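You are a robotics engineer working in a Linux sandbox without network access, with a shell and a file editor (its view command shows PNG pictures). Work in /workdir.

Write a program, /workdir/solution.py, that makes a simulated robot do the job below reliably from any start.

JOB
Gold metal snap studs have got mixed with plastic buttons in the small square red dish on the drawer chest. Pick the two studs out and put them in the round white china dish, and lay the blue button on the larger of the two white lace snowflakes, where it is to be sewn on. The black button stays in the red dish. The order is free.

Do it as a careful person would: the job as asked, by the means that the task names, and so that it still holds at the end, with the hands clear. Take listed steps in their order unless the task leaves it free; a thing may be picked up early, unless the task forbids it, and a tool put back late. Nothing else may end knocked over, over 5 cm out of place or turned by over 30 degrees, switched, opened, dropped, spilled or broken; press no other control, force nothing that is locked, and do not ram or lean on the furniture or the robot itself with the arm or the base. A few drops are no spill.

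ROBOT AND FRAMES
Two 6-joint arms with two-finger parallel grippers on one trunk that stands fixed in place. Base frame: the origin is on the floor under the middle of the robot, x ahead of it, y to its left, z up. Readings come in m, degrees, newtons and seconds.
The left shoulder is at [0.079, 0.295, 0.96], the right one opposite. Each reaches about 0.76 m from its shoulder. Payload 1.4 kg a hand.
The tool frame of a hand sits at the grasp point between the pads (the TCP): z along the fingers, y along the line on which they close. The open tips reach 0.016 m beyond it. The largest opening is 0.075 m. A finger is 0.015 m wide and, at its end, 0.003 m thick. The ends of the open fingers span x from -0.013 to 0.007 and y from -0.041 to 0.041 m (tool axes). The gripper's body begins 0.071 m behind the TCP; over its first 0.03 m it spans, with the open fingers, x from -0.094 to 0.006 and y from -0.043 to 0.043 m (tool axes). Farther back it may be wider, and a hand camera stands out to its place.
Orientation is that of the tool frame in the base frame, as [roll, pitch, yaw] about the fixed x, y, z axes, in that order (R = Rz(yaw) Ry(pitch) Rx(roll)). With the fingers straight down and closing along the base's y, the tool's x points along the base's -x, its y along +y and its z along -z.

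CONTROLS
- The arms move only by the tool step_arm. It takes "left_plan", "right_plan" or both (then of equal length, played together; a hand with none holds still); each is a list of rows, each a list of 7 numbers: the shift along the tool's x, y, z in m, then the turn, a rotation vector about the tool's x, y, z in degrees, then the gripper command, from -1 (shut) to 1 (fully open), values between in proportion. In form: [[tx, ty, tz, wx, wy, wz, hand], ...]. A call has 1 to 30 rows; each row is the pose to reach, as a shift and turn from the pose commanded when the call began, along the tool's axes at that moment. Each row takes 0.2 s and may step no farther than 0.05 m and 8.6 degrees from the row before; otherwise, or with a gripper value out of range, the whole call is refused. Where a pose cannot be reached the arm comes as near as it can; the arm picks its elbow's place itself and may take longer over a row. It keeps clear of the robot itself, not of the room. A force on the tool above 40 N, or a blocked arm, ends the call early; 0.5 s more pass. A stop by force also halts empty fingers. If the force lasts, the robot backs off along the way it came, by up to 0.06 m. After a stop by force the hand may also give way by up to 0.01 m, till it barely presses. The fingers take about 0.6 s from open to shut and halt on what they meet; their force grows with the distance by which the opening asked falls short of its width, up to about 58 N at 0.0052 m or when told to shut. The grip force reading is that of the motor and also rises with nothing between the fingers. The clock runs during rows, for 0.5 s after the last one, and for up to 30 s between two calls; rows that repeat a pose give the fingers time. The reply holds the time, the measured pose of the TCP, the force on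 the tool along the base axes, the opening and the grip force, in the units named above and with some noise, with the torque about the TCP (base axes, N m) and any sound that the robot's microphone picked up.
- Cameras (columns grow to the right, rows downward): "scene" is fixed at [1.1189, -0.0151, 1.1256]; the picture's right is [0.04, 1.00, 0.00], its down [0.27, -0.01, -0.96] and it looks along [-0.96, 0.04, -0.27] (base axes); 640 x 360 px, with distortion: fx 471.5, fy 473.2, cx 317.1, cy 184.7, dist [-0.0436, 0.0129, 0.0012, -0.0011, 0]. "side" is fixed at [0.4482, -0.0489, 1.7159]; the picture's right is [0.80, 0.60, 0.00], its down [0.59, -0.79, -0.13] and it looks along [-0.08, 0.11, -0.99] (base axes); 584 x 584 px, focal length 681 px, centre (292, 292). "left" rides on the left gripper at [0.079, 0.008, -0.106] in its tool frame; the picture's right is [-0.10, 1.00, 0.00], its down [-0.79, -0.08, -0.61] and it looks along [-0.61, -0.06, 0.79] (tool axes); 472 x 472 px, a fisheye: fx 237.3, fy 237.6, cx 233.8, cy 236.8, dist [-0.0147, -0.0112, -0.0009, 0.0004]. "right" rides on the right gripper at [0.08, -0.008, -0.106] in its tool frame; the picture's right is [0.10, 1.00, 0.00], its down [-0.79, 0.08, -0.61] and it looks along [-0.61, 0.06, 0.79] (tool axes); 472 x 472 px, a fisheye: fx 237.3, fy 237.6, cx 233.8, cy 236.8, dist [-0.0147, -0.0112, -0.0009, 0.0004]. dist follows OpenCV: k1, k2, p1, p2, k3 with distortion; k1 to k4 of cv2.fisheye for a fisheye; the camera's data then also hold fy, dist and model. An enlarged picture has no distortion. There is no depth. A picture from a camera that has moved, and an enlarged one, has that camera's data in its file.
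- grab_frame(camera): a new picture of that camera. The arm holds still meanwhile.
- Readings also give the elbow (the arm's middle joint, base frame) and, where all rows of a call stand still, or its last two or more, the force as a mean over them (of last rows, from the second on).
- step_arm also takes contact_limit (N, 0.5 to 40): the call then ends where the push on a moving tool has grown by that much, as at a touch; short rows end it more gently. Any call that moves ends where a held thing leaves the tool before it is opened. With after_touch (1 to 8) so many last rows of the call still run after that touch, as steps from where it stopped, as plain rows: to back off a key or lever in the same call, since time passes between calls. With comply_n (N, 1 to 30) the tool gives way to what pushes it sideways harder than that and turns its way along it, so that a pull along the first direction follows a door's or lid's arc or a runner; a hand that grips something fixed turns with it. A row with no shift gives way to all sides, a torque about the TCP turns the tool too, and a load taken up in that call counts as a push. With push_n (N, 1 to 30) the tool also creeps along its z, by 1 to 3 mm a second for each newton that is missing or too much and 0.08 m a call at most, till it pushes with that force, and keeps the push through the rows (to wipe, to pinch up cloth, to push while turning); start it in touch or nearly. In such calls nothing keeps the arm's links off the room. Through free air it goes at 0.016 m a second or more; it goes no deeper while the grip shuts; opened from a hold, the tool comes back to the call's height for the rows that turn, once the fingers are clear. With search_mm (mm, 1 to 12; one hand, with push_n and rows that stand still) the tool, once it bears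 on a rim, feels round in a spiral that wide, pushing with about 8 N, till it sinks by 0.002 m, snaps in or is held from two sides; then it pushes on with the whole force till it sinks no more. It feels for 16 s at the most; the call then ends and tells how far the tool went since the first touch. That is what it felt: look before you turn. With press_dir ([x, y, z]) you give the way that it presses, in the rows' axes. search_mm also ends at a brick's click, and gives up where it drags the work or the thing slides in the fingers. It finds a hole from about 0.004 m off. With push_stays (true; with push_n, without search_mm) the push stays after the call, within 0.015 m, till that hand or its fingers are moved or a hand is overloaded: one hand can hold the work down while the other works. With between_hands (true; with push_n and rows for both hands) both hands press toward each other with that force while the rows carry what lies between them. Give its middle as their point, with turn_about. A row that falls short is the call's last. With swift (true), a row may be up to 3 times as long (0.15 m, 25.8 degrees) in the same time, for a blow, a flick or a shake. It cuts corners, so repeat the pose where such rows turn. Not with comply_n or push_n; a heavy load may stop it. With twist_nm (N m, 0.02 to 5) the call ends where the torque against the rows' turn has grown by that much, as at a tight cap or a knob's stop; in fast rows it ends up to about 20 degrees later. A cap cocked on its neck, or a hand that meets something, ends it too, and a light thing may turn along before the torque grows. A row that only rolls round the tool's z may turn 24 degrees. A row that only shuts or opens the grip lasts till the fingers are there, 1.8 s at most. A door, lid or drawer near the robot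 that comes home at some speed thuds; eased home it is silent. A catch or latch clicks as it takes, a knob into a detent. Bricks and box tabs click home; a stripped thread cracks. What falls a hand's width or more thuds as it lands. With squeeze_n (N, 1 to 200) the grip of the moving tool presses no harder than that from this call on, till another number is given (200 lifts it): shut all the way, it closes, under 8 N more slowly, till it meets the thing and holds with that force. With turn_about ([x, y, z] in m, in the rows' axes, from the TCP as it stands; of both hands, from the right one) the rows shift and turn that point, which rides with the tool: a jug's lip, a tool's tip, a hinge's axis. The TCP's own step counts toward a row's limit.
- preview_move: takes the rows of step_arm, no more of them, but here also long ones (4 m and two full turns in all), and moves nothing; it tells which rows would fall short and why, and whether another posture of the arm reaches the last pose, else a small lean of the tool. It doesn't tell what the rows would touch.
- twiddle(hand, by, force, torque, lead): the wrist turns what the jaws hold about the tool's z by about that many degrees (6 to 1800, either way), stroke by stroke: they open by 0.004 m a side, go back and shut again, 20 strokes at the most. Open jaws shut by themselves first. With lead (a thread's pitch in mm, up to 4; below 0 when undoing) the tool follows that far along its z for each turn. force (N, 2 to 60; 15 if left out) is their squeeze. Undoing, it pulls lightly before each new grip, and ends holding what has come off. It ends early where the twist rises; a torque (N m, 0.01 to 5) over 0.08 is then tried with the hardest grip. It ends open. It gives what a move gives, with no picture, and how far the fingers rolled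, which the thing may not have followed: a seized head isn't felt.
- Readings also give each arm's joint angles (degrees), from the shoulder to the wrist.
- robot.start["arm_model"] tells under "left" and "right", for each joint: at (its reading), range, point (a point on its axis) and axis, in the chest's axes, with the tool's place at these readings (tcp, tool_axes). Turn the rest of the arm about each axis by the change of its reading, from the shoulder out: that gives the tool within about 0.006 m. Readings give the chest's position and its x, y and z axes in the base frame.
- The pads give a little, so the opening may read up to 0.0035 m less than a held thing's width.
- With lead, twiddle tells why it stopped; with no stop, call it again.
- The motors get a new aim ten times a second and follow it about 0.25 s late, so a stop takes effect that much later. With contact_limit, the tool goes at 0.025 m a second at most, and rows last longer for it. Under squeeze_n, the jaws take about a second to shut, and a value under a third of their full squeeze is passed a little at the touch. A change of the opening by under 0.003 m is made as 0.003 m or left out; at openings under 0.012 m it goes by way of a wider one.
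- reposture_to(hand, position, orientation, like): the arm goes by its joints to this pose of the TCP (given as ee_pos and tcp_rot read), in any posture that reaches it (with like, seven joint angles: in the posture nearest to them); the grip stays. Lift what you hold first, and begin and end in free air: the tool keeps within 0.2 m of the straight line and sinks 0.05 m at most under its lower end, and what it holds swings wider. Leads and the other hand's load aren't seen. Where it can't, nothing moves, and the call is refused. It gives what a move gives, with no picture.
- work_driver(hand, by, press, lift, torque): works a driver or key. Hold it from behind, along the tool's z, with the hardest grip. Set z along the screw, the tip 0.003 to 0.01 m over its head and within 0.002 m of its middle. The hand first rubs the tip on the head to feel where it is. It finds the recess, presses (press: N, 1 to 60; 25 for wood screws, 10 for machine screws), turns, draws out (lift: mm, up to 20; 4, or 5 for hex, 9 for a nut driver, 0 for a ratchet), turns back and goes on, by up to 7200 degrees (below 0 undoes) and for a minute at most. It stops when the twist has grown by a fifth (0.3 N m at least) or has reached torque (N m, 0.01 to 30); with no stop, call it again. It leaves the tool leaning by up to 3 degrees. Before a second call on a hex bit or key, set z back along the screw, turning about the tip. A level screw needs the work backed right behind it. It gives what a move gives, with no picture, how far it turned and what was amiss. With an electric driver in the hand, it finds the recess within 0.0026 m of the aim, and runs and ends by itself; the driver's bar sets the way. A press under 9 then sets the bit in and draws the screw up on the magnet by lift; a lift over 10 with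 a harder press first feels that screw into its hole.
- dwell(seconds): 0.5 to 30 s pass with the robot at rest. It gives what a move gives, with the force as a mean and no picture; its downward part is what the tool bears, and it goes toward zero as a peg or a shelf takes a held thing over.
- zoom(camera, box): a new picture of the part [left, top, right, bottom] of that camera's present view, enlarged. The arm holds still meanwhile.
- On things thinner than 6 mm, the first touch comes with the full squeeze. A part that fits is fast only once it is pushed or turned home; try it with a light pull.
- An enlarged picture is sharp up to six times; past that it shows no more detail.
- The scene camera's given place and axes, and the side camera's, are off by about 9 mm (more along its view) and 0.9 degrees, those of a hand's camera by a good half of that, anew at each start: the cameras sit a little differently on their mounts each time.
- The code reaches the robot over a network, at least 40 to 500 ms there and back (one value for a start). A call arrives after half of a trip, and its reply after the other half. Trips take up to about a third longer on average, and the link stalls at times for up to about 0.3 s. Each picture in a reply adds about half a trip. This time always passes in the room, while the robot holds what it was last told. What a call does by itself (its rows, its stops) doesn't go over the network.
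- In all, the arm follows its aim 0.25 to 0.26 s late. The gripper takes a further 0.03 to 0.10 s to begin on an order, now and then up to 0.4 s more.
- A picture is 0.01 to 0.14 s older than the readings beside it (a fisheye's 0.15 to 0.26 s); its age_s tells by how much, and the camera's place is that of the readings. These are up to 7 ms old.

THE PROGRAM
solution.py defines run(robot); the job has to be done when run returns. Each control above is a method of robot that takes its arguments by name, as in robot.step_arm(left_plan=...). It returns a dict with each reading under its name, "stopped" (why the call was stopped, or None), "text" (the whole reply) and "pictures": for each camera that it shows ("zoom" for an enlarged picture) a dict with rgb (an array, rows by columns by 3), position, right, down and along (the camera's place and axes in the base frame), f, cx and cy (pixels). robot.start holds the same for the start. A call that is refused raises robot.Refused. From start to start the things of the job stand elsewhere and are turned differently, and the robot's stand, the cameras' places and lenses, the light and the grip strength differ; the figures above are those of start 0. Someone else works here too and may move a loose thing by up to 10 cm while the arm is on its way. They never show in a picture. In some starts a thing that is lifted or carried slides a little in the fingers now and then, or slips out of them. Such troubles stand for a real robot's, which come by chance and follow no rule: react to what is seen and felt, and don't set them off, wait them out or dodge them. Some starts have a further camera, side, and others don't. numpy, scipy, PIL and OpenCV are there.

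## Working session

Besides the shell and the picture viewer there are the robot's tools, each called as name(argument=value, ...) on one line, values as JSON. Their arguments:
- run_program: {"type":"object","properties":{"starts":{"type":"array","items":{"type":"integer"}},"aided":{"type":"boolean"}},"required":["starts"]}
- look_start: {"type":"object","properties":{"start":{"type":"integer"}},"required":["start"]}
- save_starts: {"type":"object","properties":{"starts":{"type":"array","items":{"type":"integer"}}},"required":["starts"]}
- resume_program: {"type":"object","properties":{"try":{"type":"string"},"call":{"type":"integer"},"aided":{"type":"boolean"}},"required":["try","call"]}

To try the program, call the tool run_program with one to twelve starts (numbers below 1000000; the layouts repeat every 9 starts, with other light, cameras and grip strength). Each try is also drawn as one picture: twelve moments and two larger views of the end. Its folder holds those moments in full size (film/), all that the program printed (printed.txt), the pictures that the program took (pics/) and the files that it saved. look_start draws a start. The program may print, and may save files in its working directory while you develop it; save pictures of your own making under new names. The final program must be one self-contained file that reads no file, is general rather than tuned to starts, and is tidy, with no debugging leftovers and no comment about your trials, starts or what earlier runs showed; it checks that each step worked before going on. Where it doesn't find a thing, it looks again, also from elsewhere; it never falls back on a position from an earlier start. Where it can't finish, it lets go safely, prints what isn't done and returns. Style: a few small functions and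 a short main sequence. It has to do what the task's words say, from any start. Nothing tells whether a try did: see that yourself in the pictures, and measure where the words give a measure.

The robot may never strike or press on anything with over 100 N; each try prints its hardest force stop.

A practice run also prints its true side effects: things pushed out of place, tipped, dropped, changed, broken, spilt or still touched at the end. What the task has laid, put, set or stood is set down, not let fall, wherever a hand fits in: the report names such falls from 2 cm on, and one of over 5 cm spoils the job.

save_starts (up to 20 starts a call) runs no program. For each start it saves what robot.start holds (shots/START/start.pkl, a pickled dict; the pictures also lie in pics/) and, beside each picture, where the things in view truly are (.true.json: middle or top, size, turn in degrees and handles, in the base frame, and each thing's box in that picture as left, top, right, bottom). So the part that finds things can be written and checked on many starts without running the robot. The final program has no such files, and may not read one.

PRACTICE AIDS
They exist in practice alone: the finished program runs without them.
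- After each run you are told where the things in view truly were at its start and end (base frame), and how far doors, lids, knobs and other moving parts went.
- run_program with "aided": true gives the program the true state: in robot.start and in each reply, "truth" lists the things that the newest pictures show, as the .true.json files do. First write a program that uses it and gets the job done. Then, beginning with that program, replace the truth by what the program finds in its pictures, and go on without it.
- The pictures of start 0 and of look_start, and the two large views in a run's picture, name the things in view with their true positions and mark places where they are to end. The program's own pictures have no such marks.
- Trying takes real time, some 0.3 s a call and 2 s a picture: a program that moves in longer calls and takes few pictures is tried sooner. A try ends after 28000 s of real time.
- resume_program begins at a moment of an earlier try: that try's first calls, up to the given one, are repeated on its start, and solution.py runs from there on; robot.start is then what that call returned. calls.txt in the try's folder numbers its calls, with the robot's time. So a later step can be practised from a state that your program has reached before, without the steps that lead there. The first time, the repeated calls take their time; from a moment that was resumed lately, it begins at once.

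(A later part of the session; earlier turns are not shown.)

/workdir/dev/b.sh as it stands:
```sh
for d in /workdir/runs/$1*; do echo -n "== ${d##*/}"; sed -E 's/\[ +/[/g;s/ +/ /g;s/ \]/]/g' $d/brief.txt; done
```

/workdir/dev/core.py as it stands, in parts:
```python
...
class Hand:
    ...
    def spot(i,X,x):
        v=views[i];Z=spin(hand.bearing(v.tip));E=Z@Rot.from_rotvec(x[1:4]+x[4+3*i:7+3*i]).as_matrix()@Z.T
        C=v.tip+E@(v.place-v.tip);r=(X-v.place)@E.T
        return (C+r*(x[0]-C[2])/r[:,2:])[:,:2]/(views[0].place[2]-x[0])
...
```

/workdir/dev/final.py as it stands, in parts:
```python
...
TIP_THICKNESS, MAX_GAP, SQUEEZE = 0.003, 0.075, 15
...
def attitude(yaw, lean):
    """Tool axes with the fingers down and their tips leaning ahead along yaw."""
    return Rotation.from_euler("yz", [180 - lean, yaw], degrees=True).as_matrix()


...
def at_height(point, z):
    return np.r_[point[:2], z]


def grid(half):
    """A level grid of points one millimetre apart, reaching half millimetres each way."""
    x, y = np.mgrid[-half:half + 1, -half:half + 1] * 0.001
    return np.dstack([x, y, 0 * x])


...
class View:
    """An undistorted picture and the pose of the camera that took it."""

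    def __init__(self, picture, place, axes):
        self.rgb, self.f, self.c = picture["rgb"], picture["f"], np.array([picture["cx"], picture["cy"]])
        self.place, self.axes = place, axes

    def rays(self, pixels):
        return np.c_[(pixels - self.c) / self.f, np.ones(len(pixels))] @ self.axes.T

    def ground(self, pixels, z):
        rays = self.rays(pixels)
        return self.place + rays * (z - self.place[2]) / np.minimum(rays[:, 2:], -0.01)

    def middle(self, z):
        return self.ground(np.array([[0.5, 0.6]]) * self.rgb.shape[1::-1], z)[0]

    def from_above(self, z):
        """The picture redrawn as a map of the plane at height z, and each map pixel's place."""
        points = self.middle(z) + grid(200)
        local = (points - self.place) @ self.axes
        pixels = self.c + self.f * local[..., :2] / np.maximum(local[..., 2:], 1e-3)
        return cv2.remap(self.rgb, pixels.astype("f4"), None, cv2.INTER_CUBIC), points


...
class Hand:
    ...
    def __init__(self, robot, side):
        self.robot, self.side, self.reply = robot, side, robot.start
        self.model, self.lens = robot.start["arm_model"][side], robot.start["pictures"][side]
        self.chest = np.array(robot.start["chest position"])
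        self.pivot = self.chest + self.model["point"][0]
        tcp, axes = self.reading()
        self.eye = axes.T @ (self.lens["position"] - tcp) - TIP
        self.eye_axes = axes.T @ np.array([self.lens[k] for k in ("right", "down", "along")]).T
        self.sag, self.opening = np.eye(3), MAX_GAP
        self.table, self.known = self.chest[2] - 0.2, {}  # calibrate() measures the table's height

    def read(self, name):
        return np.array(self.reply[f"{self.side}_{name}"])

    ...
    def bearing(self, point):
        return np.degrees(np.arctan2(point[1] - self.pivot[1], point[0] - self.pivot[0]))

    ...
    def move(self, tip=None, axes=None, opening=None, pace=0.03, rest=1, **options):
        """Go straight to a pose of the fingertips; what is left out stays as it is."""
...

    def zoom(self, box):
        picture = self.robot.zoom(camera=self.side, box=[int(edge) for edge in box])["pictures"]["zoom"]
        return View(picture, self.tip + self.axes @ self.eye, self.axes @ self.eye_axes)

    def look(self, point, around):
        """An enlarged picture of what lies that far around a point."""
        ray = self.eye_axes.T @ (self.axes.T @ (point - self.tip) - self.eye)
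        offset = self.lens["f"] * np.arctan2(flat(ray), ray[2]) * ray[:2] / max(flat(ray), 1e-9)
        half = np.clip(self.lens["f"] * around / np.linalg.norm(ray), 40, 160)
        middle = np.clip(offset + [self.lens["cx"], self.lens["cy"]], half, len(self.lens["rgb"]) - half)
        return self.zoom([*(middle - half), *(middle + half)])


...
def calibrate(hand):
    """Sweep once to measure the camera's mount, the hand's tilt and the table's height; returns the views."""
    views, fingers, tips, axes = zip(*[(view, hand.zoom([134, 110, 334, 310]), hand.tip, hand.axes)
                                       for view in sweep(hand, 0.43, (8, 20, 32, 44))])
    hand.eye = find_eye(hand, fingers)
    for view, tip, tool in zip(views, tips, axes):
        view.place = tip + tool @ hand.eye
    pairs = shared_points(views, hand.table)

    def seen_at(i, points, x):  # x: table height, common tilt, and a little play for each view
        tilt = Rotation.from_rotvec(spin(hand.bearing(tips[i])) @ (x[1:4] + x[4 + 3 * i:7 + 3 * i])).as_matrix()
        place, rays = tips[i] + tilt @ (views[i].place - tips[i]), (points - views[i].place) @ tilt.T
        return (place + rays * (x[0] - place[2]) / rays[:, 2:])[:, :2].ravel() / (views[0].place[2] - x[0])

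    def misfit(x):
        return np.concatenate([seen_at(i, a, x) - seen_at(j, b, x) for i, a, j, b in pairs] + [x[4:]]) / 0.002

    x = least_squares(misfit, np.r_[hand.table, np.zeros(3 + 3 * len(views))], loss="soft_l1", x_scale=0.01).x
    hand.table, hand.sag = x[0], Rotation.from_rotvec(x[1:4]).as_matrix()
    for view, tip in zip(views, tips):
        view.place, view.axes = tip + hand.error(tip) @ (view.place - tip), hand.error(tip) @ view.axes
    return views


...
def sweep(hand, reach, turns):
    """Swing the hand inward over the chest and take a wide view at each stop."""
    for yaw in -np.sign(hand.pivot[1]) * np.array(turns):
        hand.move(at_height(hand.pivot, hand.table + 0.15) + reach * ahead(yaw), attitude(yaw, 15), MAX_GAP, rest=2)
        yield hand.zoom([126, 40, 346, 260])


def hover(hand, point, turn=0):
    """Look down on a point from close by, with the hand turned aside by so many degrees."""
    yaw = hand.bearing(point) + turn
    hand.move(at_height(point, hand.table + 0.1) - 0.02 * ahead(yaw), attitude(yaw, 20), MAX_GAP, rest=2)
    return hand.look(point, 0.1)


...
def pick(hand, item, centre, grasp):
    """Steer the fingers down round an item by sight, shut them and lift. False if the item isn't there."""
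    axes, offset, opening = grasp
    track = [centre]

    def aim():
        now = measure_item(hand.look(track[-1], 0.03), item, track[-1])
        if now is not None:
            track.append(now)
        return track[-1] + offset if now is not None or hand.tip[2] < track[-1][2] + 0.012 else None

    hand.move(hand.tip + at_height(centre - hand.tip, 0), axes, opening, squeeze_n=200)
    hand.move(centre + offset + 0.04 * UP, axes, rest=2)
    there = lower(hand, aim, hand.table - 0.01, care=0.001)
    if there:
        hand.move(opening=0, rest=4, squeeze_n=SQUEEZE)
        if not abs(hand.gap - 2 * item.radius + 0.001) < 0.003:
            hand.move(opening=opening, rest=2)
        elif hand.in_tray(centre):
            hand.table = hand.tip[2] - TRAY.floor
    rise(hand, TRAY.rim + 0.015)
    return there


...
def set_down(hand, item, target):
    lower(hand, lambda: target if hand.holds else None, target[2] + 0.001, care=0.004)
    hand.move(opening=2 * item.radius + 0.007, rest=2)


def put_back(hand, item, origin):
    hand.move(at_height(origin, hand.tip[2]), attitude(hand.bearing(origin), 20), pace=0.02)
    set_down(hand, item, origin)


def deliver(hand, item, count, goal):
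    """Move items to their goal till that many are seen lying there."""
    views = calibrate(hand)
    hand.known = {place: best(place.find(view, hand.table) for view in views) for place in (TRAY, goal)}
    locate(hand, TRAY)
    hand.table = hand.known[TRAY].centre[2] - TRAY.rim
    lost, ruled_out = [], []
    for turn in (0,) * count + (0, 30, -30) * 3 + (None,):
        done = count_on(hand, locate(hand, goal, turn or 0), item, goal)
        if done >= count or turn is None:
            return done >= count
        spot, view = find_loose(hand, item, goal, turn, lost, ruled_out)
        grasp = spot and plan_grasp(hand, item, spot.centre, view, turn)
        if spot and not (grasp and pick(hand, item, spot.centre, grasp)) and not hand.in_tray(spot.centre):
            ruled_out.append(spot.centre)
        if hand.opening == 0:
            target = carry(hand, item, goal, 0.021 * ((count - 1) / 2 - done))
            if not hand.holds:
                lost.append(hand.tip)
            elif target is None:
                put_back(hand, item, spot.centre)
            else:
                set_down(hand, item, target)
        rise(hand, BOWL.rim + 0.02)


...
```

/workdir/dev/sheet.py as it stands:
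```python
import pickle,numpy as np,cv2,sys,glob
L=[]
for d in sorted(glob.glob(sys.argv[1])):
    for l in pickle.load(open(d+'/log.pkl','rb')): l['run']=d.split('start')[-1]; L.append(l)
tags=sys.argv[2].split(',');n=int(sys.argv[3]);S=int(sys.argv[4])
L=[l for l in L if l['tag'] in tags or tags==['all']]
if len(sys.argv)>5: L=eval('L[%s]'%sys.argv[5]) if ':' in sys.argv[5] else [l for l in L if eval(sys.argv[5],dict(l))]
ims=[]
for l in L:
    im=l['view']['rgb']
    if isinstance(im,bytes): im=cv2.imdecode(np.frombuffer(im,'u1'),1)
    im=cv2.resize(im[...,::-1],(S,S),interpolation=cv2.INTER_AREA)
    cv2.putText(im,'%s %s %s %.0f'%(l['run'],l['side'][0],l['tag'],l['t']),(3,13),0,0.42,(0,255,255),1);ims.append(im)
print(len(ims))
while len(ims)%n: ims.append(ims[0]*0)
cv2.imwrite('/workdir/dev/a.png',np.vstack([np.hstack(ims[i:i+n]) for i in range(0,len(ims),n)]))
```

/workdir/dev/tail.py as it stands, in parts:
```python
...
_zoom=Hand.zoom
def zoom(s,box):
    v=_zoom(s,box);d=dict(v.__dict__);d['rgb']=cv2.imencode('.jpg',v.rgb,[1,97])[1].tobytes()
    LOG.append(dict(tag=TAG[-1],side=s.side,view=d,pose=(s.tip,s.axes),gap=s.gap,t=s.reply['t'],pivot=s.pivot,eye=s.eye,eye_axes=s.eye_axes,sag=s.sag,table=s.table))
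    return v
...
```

View /workdir/dev/a.png

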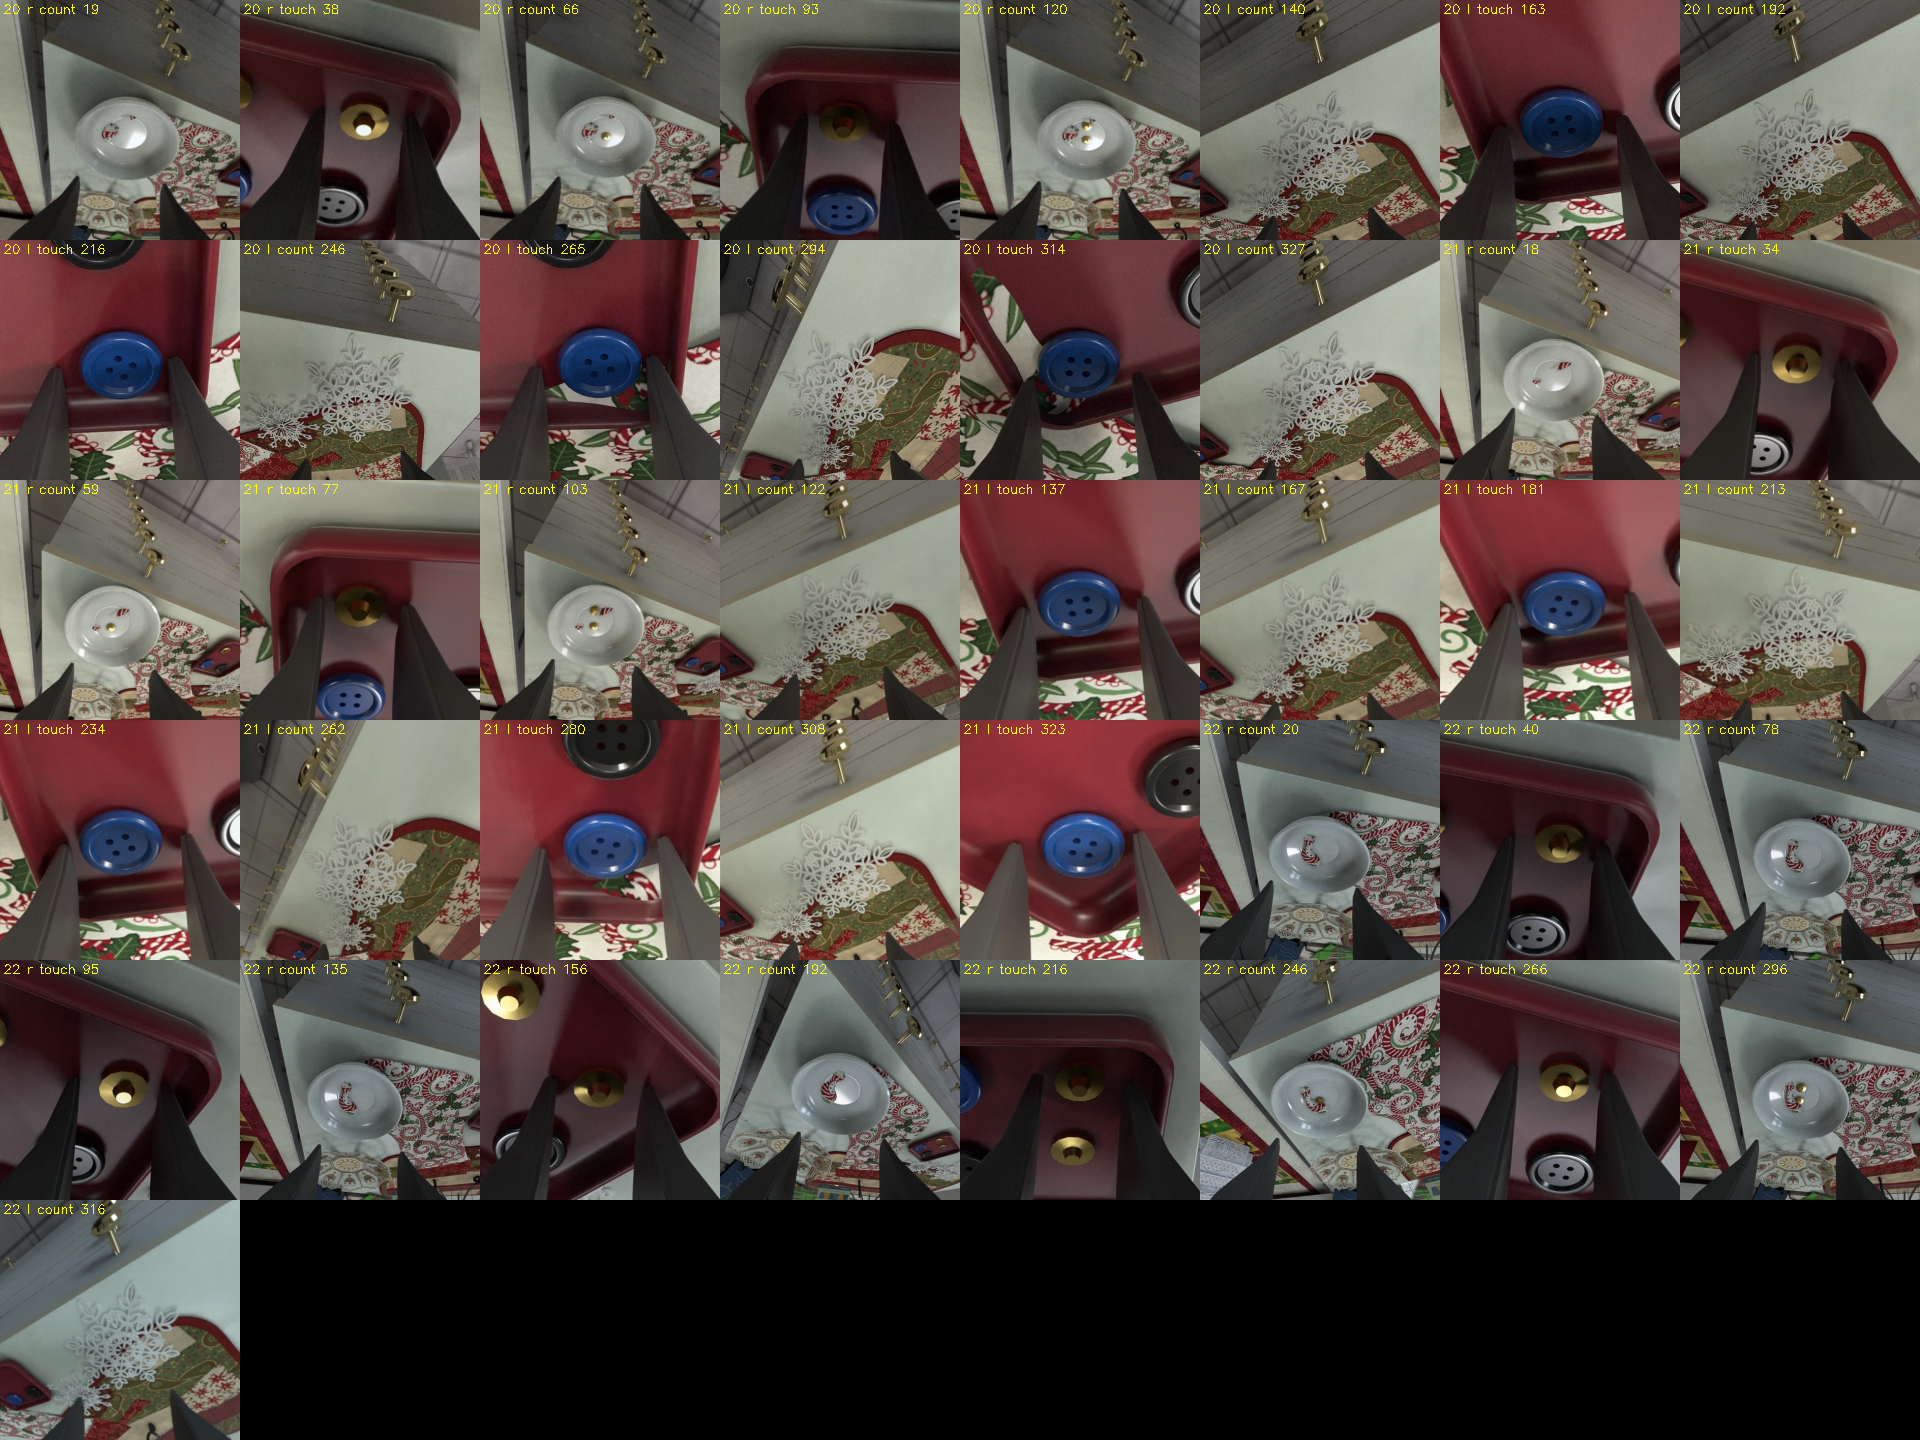

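```bash
cd /workdir && for s in 20 21; do grep -A12 -m3 '# pick True' runs/006_start$s/notes.txt | tail -12 | cut -c1-150; done; grep -A14 -m1 '# pick True' runs/006_start22/notes.txt | cut -c1-150; python dev/sheet.py 'runs/006_start2[12]' carry 8 240 'run=="21" and t<170 or t<80'
```

```text
l 171.9 carry want [ 1.8 66.6 -5.6] moved [ 0.8 67.  -4.4] at [416.1  52.5 786.7] F [4.5, -3.3, -1.0] gap 0.0208  
   find large snowflake 1.91 [424.1 189.1 762.5] 0
l 174.0 carry want [ 2.6 68.7 -1.2] moved [ 3.2 68.8 -1.3] at [419.2 121.3 785.4] F [3.6, -2.4, -0.3] gap 0.0208  
   find large snowflake 2.17 [422.6 188.  762.5] 0
l 176.1 carry want [ 0.5 67.6  0.1] moved [ 1.  67.2  0.3] at [420.2 188.5 785.7] F [4.0, -1.7, -2.4] gap 0.0208  
   find large snowflake 0.07 [ 646.7 -111.   762.5] 0
# carry None g20.8
l 179.7 put_back want [  -7.1 -209.3    0. ] moved [  -4.1 -208.9    8.6] at [416.1 -20.4 794.3] F [-3.4, 3.6, 1.2] gap 0.0208  
l 180.7 set_down want [ -3.   -0.4 -12. ] moved [ -3.1  -0.6 -10.3] at [413. -21. 784.] F [-1.2, 0.9, 2.3] gap 0.0208  
l 181.7 set_down want [ 0.1  0.3 -8.2] moved [ -1.7   1.7 -10.4] at [411.3 -19.3 773.5] F [-2.7, 2.5, 0.9] gap 0.0208  
l 182.8 set_down want [ 1.9 -1.5 -3. ] moved [ 1.4 -1.4 -0.8] at [412.7 -20.7 772.7] F [-3.8, 4.0, 1.0] gap 0.0208  
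l 183.8 set_down want [ 0.4 -0.  -3. ] moved [ 0.9 -0.5 -0.7] at [413.7 -21.3 772. ] F [-3.5, 3.0, 2.5] gap 0.0208  
l 145.5 carry want [ 2.6 65.9 -6. ] moved [ 1.7 65.  -5.1] at [465.6  61.4 786.2] F [-0.2, -0.9, -0.8] gap 0.021  
   find large snowflake 1.93 [472.8 198.1 762.3] 0
l 147.4 carry want [ 2.1 68.7 -0.9] moved [ 2.7 66.6 -0.8] at [468.4 128.  785.4] F [7.9, -3.1, -1.8] gap 0.021  
   find large snowflake 2.05 [470.4 195.1 762.3] 0
l 149.4 carry want [-0.9 67.9 -0. ] moved [-0.1 67.5 -1.1] at [468.3 195.5 784.3] F [4.2, -0.9, -0.9] gap 0.021  
   find large snowflake 0.03 [664.8 -95.1 762.3] 0
# carry None g21.0
l 152.8 put_back want [   6.3 -202.6    0. ] moved [   7.9 -201.7   10.4] at [476.2  -6.2 794.6] F [-7.2, 5.0, -0.2] gap 0.021  
l 153.8 set_down want [ -1.6  -0.8 -12. ] moved [-1.2 -0.9 -8.5] at [475.1  -7.1 786.1] F [0.3, -0.4, 1.4] gap 0.021  
l 154.7 set_down want [ -0.4   0.1 -12. ] moved [ -2.5   1.7 -15.1] at [472.6  -5.4 771. ] F [-1.4, 0.9, 0.7] gap 0.021  
l 155.7 set_down want [ 2.1 -1.6 -3. ] moved [ 3.3 -2.7 -2. ] at [475.9  -8.1 769. ] F [-0.6, 0.9, 1.5] gap 0.021  
l 156.7 set_down want [-1.3  1.1 -3. ] moved [-0.1  0.3 -2.4] at [475.8  -7.8 766.6] F [-2.1, 3.0, 0.5] gap 0.021  
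# pick True rel [0.8 1.1 0.2] g11.9
r 48.3 rise want [ 2.6  2.  22. ] moved [ 2.1  1.4 21.9] at [435.6 -19.6 812.3] F [0.3, -0.2, -0.6] gap 0.0119  
r 50.0 carry want [ 12.1 -59.5   0.1] moved [ 12.7 -57.4   1.5] at [448.4 -77.  813.7] F [4.3, 2.8, 0.2] gap 0.0119  
   find white dish 1.07 [ 474.8 -259.1  799.3] 0
r 52.0 carry want [ 11.3 -60.5  -1.4] moved [ 10.9 -58.9  -0.6] at [ 459.3 -135.9  813.1] F [-0.4, -0.5, 0.2] gap 0.0119  
   find white dish 0.23 [ 617.3 -236.8  799.3] 0
r 54.0 carry want [ 11.5 -61.2  -0.7] moved [ 12.1 -62.9  -1.5] at [ 471.3 -198.8  811.6] F [0.9, 0.6, -0.9] gap 0.0119  
   find white dish 0.23 [ 598.9 -294.9  799.3] 0
r 56.0 carry want [ 10.9 -59.6   0.8] moved [ 11.7 -60.    0.8] at [ 483.1 -258.8  812.3] F [5.5, 0.4, 0.3] gap 0.0119  
   find white dish 0.16 [719.2 -44.1 799.3] 0
# carry None g11.9
r 59.8 put_back want [-47.6 243.9   0. ] moved [-50.1 243.4   7.9] at [433.  -15.3 820.2] F [-3.7, -2.5, 0.5] gap 0.0119  
r 60.9 set_down want [  2.5   0.4 -12. ] moved [  1.7  -0.2 -11.7] at [434.7 -15.5 808.5] F [-1.3, -1.3, 1.4] gap 0.0119  
r 61.9 set_down want [  0.8   0.6 -12. ] moved [  0.9   0.1 -12. ] at [435.6 -15.4 796.5] F [-2.4, -2.3, 0.6] gap 0.0119  
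r 63.0 set_down want [ -0.1   0.5 -12. ] moved [  0.4   0.4 -11.8] at [436.  -15.  784.7] F [-2.4, -0.6, 0.9] gap 0.0119  
13
```

View /workdir/dev/a.png

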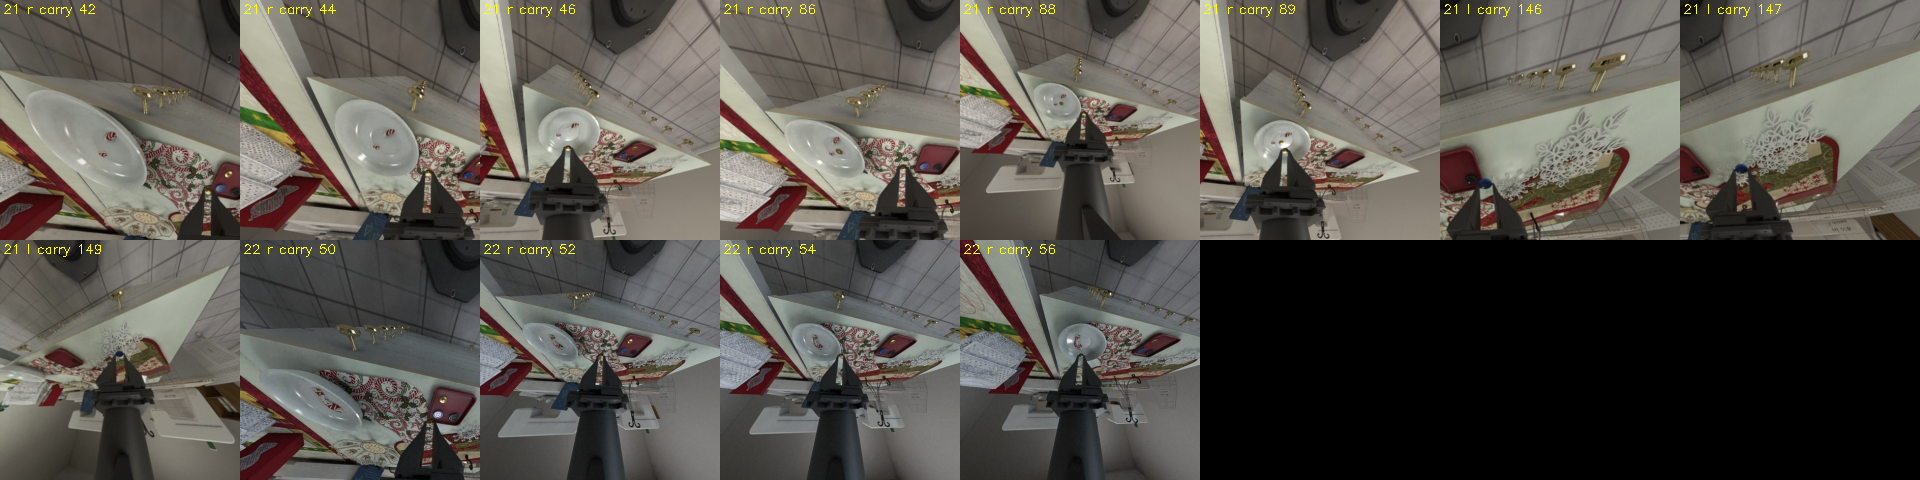

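```bash
cd /workdir && python - <<'E'
s=open('dev/final.py').read()
def rep(a,b):
    global s
    assert s.count(a)==1,a
    s=s.replace(a,b)
rep('''    """An undistorted picture and the pose of the camera that took it."""

    def __init__(self, picture, place, axes):''','''    """An undistorted picture, the pose of the camera that took it and the point it was aimed at."""

    def __init__(self, picture, place, axes, aim):''')
rep("self.place, self.axes = place, axes","self.place, self.axes, self.aim = place, axes, aim")
rep('''    def middle(self, z):
        return self.ground(np.array([[0.5, 0.6]]) * self.rgb.shape[1::-1], z)[0]

''','')
rep("self.middle(z) + grid(200)","at_height(self.aim, z) + grid(200)")
rep("def zoom(self, box):","def zoom(self, box, aim):")
rep("self.axes @ self.eye_axes)\n","self.axes @ self.eye_axes, aim)\n")
rep('np.clip(self.lens["f"] * around / np.linalg.norm(ray), 40, 160)','np.clip(self.lens["f"] * around / np.linalg.norm(ray), 40, 120)')
rep("*(middle + half)])","*(middle + half)], point)")
rep("hand.zoom([134, 110, 334, 310])","hand.zoom([134, 110, 334, 310], hand.tip)")
rep("hand.zoom([126, 40, 346, 260])","hand.zoom([126, 40, 346, 260], hand.tip)")
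rep("return hand.look(point, 0.1)","return hand.look(point, 0.085)")
rep('''        hand.move(opening=0, rest=4, squeeze_n=SQUEEZE)
''','''        hand.move(opening=0, rest=4, squeeze_n=SQUEEZE)
        hand.took_at = hand.tip, hand.axes
''')
rep("self.sag, self.opening = np.eye(3), MAX_GAP","self.sag, self.opening, self.took_at = np.eye(3), MAX_GAP, None")
rep('''def put_back(hand, item, origin):
    hand.move(at_height(origin, hand.tip[2]), attitude(hand.bearing(origin), 20), pace=0.02)
    set_down(hand, item, origin)''','''def put_back(hand, item):
    tip, axes = hand.took_at
    hand.move(at_height(tip, hand.tip[2]), axes, pace=0.02)
    set_down(hand, item, tip)''')
rep("put_back(hand, item, spot.centre)","put_back(hand, item)")
open('dev/final.py','w').write(s)
s=open('dev/tail.py').read()
rep("def zoom(s,box):\n    v=_zoom(s,box)","def zoom(s,box,aim):\n    v=_zoom(s,box,aim)")
open('dev/tail.py','w').write(s)
E
cat dev/final.py dev/tail.py > solution.py
```

```text
(no output)
```

run_program(starts=[22,23,24,25])

```text
start 22: the program ran to its end; ended at 192 s after 170 calls; force stops 0; side effects: none; picture: runs/007_start22/film.png
truly, at the start (base frame, m): snap stud middle [0.432, -0.022, 0.767], turned -90.0 degrees; bead dish middle [0.473, -0.259, 0.78], turned -176.0 degrees; snap stud middle [0.432, -0.058, 0.767], turned -90.0 degrees; button middle [0.468, -0.058, 0.767], turned -90.0 degrees; large lace snowflake middle [0.47, 0.141, 0.763], turned -78.0 degrees; button middle [0.468, -0.022, 0.766], turned -90.0 degrees; stud dish middle [0.45, -0.04, 0.767], turned -90.0 degrees; small lace snowflake middle [0.516, 0.045, 0.763], turned -85.0 degrees; christmas stocking middle [0.55, -0.111, 0.762], its own corners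 [[0.562, 0.119, 0.763], [0.431, -0.266, 0.762], [0.731, -0.054, 0.763], [0.643, 0.074, 0.764]], 100% lying open; lace bowl middle [0.68, -0.241, 0.778], turned -78.0 degrees; top chest drawer middle [0.568, -0.02, 0.684], slid to 0.0 (shut 0.0, open 0.344); tumbler ruler middle [0.733, 0.101, 0.859], turned -62.0 degrees; quilted placemat middle [0.68, 0.077, 0.761], its own corners [[0.472, 0.225, 0.762], [0.614, -0.154, 0.762], [0.899, -0.068, 0.762], [0.744, 0.31, 0.762]], 100% lying open
truly, at the end (base frame, m): snap stud middle [0.477, -0.26, 0.771], turned -92.0 degrees; bead dish middle [0.474, -0.259, 0.78], turned -177.0 degrees; snap stud middle [0.455, -0.262, 0.771], turned -77.0 degrees; button middle [0.471, 0.141, 0.767], turned -104.0 degrees; large lace snowflake middle [0.47, 0.141, 0.763], turned -77.0 degrees; stud dish middle [0.454, -0.04, 0.767], turned -90.0 degrees; button middle [0.47, -0.021, 0.766], turned -89.0 degrees; christmas stocking middle [0.55, -0.111, 0.762], its own corners [[0.562, 0.119, 0.763], [0.432, -0.266, 0.762], [0.731, -0.054, 0.763], [0.643, 0.074, 0.764]], 100% lying open; small lace snowflake middle [0.516, 0.045, 0.763], turned -85.0 degrees; lace house middle [0.574, -0.543, 0.813], turned -57.0 degrees; lace bowl middle [0.68, -0.241, 0.778], turned -78.0 degrees; table runner middle [0.493, -0.605, 0.746], its own corners [[0.04, -0.428, 0.746], [0.04, -0.79, 0.746], [0.946, -0.79, 0.746], [0.946, -0.412, 0.746]], 100% lying open
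truly, parts that move: top chest drawer slides from 0 (shut) to 344 (open) mm: 0 at the start, 0 to 0 on the way, 0 at the end; second chest drawer slides from 0 (shut) to 344 (open) mm: 0 at the start, 0 to 0 on the way, 0 at the end; third chest drawer slides from 0 (shut) to 344 (open) mm: 0 at the start, 0 to 0 on the way, 0 at the end; fourth chest drawer slides from 0 (shut) to 344 (open) mm: 0 at the start, 0 to 0 on the way, 0 at the end

start 23: the program ran to its end; ended at 133 s after 110 calls; force stops 0; side effects: none; picture: runs/007_start23/film.png
truly, at the start (base frame, m): snap stud middle [0.432, 0.028, 0.767], turned -90.0 degrees; bead dish middle [0.462, -0.196, 0.78], turned 100.0 degrees; snap stud middle [0.432, -0.008, 0.767], turned -90.0 degrees; button middle [0.468, -0.008, 0.767], turned -90.0 degrees; large lace snowflake middle [0.47, 0.191, 0.763], turned -78.0 degrees; stud dish middle [0.45, 0.01, 0.767], turned -90.0 degrees; button middle [0.468, 0.028, 0.766], turned -90.0 degrees; christmas stocking middle [0.55, -0.061, 0.762], its own corners [[0.562, 0.169, 0.763], [0.432, -0.215, 0.766], [0.731, -0.004, 0.763], [0.643, 0.124, 0.764]], 100% lying open; small lace snowflake middle [0.516, 0.096, 0.763], turned -85.0 degrees; top chest drawer middle [0.568, 0.03, 0.684], slid to 0.0 (shut 0.0, open 0.344); lace bowl middle [0.68, -0.191, 0.778], turned -78.0 degrees
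truly, at the end (base frame, m): snap stud middle [0.432, 0.03, 0.767], turned -90.0 degrees; bead dish middle [0.462, -0.196, 0.78], turned 100.0 degrees; snap stud middle [0.432, -0.006, 0.767], turned -90.0 degrees; button middle [0.468, 0.191, 0.767], turned -103.0 degrees; large lace snowflake middle [0.47, 0.191, 0.763], turned -78.0 degrees; small lace snowflake middle [0.516, 0.096, 0.763], turned -85.0 degrees; button middle [0.468, 0.03, 0.766], turned -90.0 degrees; lace house middle [0.574, -0.493, 0.813], turned -57.0 degrees; stud dish middle [0.45, 0.013, 0.767], turned -90.0 degrees; table runner middle [0.493, -0.555, 0.746], its own corners [[0.04, -0.378, 0.746], [0.04, -0.74, 0.746], [0.946, -0.74, 0.746], [0.946, -0.362, 0.746]], 100% lying open; christmas stocking middle [0.55, -0.061, 0.762], its own corners [[0.562, 0.169, 0.763], [0.432, -0.215, 0.766], [0.731, -0.004, 0.763], [0.643, 0.124, 0.764]], 100% lying open; lace card middle [0.698, -0.464, 0.819], turned -90.0 degrees; lace bowl middle [0.68, -0.191, 0.778], turned -78.0 degrees
truly, parts that move: top chest drawer slides from 0 (shut) to 344 (open) mm: 0 at the start, 0 to 0 on the way, 0 at the end; second chest drawer slides from 0 (shut) to 344 (open) mm: 0 at the start, 0 to 0 on the way, 0 at the end; third chest drawer slides from 0 (shut) to 344 (open) mm: 0 at the start, 0 to 0 on the way, 0 at the end
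Not done: moving the stud, as the red dish is not to be found.

start 24: the program ran to its end; ended at 188 s after 181 calls; force stops 0; side effects: none; picture: runs/007_start24/film.png
truly, at the start (base frame, m): snap stud middle [0.432, 0.028, 0.767], turned -90.0 degrees; bead dish middle [0.456, -0.233, 0.779], turned 114.0 degrees; snap stud middle [0.432, -0.008, 0.767], turned -90.0 degrees; button middle [0.468, -0.008, 0.767], turned -90.0 degrees; large lace snowflake middle [0.47, 0.191, 0.763], turned -78.0 degrees; stud dish middle [0.45, 0.01, 0.767], turned -90.0 degrees; button middle [0.468, 0.028, 0.766], turned -90.0 degrees; small lace snowflake middle [0.516, 0.095, 0.763], turned -85.0 degrees; christmas stocking middle [0.55, -0.06, 0.762], its own corners [[0.562, 0.169, 0.763], [0.432, -0.216, 0.761], [0.731, -0.004, 0.763], [0.643, 0.124, 0.764]], 100% lying open; top chest drawer middle [0.568, 0.03, 0.684], slid to 0.0 (shut 0.0, open 0.344); quilted placemat middle [0.68, 0.127, 0.761], its own corners [[0.472, 0.275, 0.762], [0.614, -0.104, 0.762], [0.899, -0.018, 0.762], [0.744, 0.36, 0.762]], 100% lying open; tumbler ruler middle [0.733, 0.151, 0.859], turned -62.0 degrees; lace bowl middle [0.68, -0.191, 0.778], turned -78.0 degrees
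truly, at the end (base frame, m): snap stud middle [0.466, -0.233, 0.77], turned -88.0 degrees; bead dish middle [0.456, -0.233, 0.779], turned 114.0 degrees; snap stud middle [0.439, -0.236, 0.77], turned -105.0 degrees; button middle [0.465, 0.191, 0.767], turned -101.0 degrees; large lace snowflake middle [0.47, 0.191, 0.763], turned -78.0 degrees; small lace snowflake middle [0.516, 0.095, 0.763], turned -85.0 degrees; button middle [0.468, 0.028, 0.766], turned -88.0 degrees; lace house middle [0.574, -0.493, 0.813], turned -57.0 degrees; stud dish middle [0.452, 0.009, 0.767], turned -89.0 degrees; table runner middle [0.493, -0.555, 0.746], its own corners [[0.04, -0.378, 0.746], [0.04, -0.74, 0.746], [0.946, -0.74, 0.746], [0.946, -0.362, 0.746]], 100% lying open; christmas stocking middle [0.55, -0.061, 0.762], its own corners [[0.562, 0.169, 0.763], [0.432, -0.216, 0.761], [0.731, -0.004, 0.763], [0.643, 0.124, 0.764]], 100% lying open; lace card middle [0.698, -0.464, 0.819], turned -90.0 degrees; lace bowl middle [0.68, -0.191, 0.778], turned -78.0 degrees
truly, parts that move: top chest drawer slides from 0 (shut) to 344 (open) mm: 0 at the start, 0 to 0 on the way, 0 at the end; second chest drawer slides from 0 (shut) to 344 (open) mm: 0 at the start, 0 to 0 on the way, 0 at the end; third chest drawer slides from 0 (shut) to 344 (open) mm: 0 at the start, 0 to 0 on the way, 0 at the end

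start 25: the program ran to its end; ended at 226 s after 189 calls; force stops 0; side effects: none; picture: runs/007_start25/film.png
truly, at the start (base frame, m): snap stud middle [0.382, -0.022, 0.767], turned -90.0 degrees; bead dish middle [0.412, -0.277, 0.779], turned 5.0 degrees; snap stud middle [0.382, -0.058, 0.767], turned -90.0 degrees; button middle [0.418, -0.058, 0.767], turned -90.0 degrees; large lace snowflake middle [0.42, 0.141, 0.763], turned -78.0 degrees; small lace snowflake middle [0.466, 0.045, 0.763], turned -85.0 degrees; button middle [0.418, -0.022, 0.766], turned -90.0 degrees; stud dish middle [0.4, -0.04, 0.767], turned -90.0 degrees; christmas stocking middle [0.5, -0.111, 0.762], its own corners [[0.512, 0.119, 0.763], [0.382, -0.266, 0.761], [0.681, -0.054, 0.763], [0.593, 0.074, 0.764]], 100% lying open; lace bowl middle [0.63, -0.241, 0.778], turned -78.0 degrees; tumbler ruler middle [0.683, 0.101, 0.859], turned -62.0 degrees; top chest drawer middle [0.518, -0.02, 0.684], slid to 0.0 (shut 0.0, open 0.344); quilted placemat middle [0.63, 0.077, 0.761], its own corners [[0.422, 0.225, 0.762], [0.564, -0.154, 0.762], [0.849, -0.068, 0.762], [0.694, 0.31, 0.762]], 100% lying open; wrought easel middle [0.697, 0.104, 0.887], turned -62.0 degrees; lace house middle [0.524, -0.543, 0.813], turned -57.0 degrees; lace card middle [0.648, -0.514, 0.819], turned -90.0 degrees
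truly, at the end (base frame, m): snap stud middle [0.418, -0.279, 0.771], turned -92.0 degrees; bead dish middle [0.412, -0.277, 0.779], turned 5.0 degrees; snap stud middle [0.392, -0.279, 0.77], turned -83.0 degrees; button middle [0.421, 0.141, 0.767], turned -108.0 degrees; large lace snowflake middle [0.42, 0.142, 0.763], turned -78.0 degrees; stud dish middle [0.401, -0.04, 0.767], turned -90.0 degrees; christmas stocking middle [0.5, -0.111, 0.762], its own corners [[0.512, 0.119, 0.763], [0.382, -0.266, 0.761], [0.681, -0.054, 0.763], [0.593, 0.074, 0.764]], 100% lying open; small lace snowflake middle [0.466, 0.045, 0.763], turned -85.0 degrees; button middle [0.418, -0.023, 0.766], turned -89.0 degrees; lace house middle [0.524, -0.543, 0.813], turned -57.0 degrees; lace bowl middle [0.63, -0.241, 0.778], turned -78.0 degrees; table runner middle [0.443, -0.605, 0.746], its own corners [[-0.01, -0.427, 0.746], [-0.01, -0.79, 0.746], [0.896, -0.79, 0.746], [0.896, -0.412, 0.746]], 100% lying open; lace card middle [0.648, -0.514, 0.819], turned -90.0 degrees; tumbler ruler middle [0.683, 0.101, 0.859], turned -62.0 degrees
truly, parts that move: top chest drawer slides from 0 (shut) to 344 (open) mm: 0 at the start, 0 to 0 on the way, 0 at the end; second chest drawer slides from 0 (shut) to 344 (open) mm: 0 at the start, 0 to 0 on the way, 0 at the end; third chest drawer slides from 0 (shut) to 344 (open) mm: 0 at the start, 0 to 0 on the way, 0 at the end
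```

```bash
cd /workdir && sh dev/b.sh 007 | cut -c1-230; grep 'find red' runs/007_start23/notes.txt | cut -c18- | paste -s | cut -c1-900; python dev/sheet.py 'runs/007_start23' calibrate,locate 8 240 0:16
```

```text
== 007_start22
 right table 757 sag [-0.5 1.2 1.7] eye [76. -10.1 -118.8] | n=0 | 
 t23 loose 1.35 [434.2 -14.9 759.1] 0 | yaw-30 lean10 op21 | shut z765.3 g11.9 | pick True rel [1.8 0.6 0.3] g11.9 | carry [478.9 -258.6 768.3] g11.9 | rel z768.6 F0.6 | n=1 | 
 t73 loose 1.21 [431.9 -53.6 765.3] 0 | yaw-40 lean10 op20 | shut z764.4 g11.6 | pick True rel [3.6 0.6 -1.] g11.6 | carry [457. -260.6 767.4] g11.6 | rel z769.4 F0.3 | n=2 | 
 left table 761 sag [-0.2 -1.4 0.9] eye [77.6 5.7 -128.3] | n=0 | 
 t143 loose 1.54 [473.3 -62.1 761.1] 0 | yaw35 lean20 op28 | shut z765.3 g20.9 | pick True rel [3.4 -1.9 -0.2] g20.9 | carry [470.3 143.1 766.3] g20.9 | rel z765.1 F-0.6 | n=1 | n=1
== 007_start23
 right table 747 sag [-1.4 4.7 2.3] eye [72.8 -10.4 -118.2] | 
 left table 764 sag [1.4 -2.8 -2.] eye [70.1 6.9 -116.6] | n=0 | 
 t84 loose 1.53 [470.5 -8.2 762.6] 0 | yaw35 lean15 op28 | shut z765.1 g21.0 | pick True rel [2.2 -1.3 0.1] g21.0 | carry [467. 192.4 766.1] g21.0 | rel z765.8 F1.4 | n=1 | n=1
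== 007_start24
 right table 746 sag [1.7 3.1 -3.5] eye [71.1 -3.7 -125.3] | n=0 | 
 t23 loose 1.44 [437. 46.6 766.3] 0 | yaw-35 lean10 op21 | shut z768.6 g11.8 | pick True rel [2.4 0.6 0.] g8.4 | carry [463.7 -229.5 771.6] g8.4 | rel z771.1 F2.6 | n=1 | 
 t75 loose 1.32 [436.3 7.1 768.6] 0 | yaw-5 lean10 op21 | shut z768.1 g11.8 | pick True rel [1.6 0.4 -0.4] g11.8 | carry [443. -233.1 771.1] g11.8 | rel z770.7 F1.1 | n=2 | 
 left table 755 sag [0.7 0.1 -1.2] eye [78.6 7.5 -127.7] | n=0 | 
 t142 loose 1.54 [473.6 -21.6 764.9] 0 | yaw35 lean15 op28 | shut z767.4 g20.8 | pick True rel [1.5 -1. -1.4] g20.8 | carry [469.2 189.1 768.4] g20.8 | rel z769.6 F0.5 | n=1 | n=1
== 007_start25
 right table 748 sag [-0. 4.2 -0.3] eye [76.3 -12.2 -121.7] | n=0 | 
 t25 loose 1.21 [382.1 -5. 765.8] 0 | yaw-40 lean10 op21 | shut z768.1 g11.7 | pick True rel [3.6 1.2 -2.3] g11.7 | carry [419.2 -276.3 771.1] g11.7 | rel z772.1 F0.7 | n=1 | 
 t86 loose 1.09 [382.1 -44. 768.1] 0 | yaw-40 lean10 op21 | shut z767.5 g11.6 | pick True rel [2.2 -1.1 -2.4] g11.6 | carry [396.2 -277.7 770.5] g11.6 | rel z770.7 F1.5 | n=2 | 
 left table 758 sag [1.1 0.1 -0.4] eye [76.3 11.9 -129.9] | n=0 | 
 t161 loose 1.54 [418.8 -69.2 763.7] 0 | yaw40 lean10 op28 | shut z765.1 g20.7 | pick True rel [2.3 -0.6 -2.1] g20.7 | carry [420.1 139.1 766.1] g20.7 | rel z765.6 F1.7 | n=1 | n=1
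0.99 [ 647.8 -396.2  760.1] 0	0.74 [454.7  24.5 760.1] 0	1.44 [451.6  31.3 762.6] 0	1.27 [450.2  30.9 765.6] 0	1.40 [391.  -22.  950.8] -6	0.68 [459.   31.  760.1] 0	0.72 [ 688.7 -404.2  760.1] 10	0.74 [ 688.6 -392.3  760.1] 0	0.58 [694.9  30.1 760.1] 40	1.43 [450.1  29.4 767.7] 1	1.20 [448.5  29.8 770.1] 1	0.87 [446.8  34.4 760.1] 0	1.39 [391.4 -19.1 949.5] 3	0.61 [457.4  31.9 760.1] 0	0.55 [ 575.9 -404.9  760.1] 0	0.61 [ 580.8 -394.6  760.1] 0	0.65 [453.6  27.4 760.1] 0	1.21 [454.7  35.5 762.4] 1	1.32 [453.5  34.9 763.7] 1	0.98 [446.   38.9 760.1] 0	1.37 [397.6 -17.6 945.8] -7	0.73 [458.6  31.4 760.1] 0	0.68 [624.3  85.1 776.7] 70	1.31 [452.6   9.2 768.2] -1	1.52 [454.2   9.3 767.8] -0	1.52 [454.7   9.2 767.6] 0	1.50 [453.5  10.8 769.6] -0	1.52 [452.7   9.8 769.1] -0	1.53 [453.2  13.3 769.6] -0
16
```

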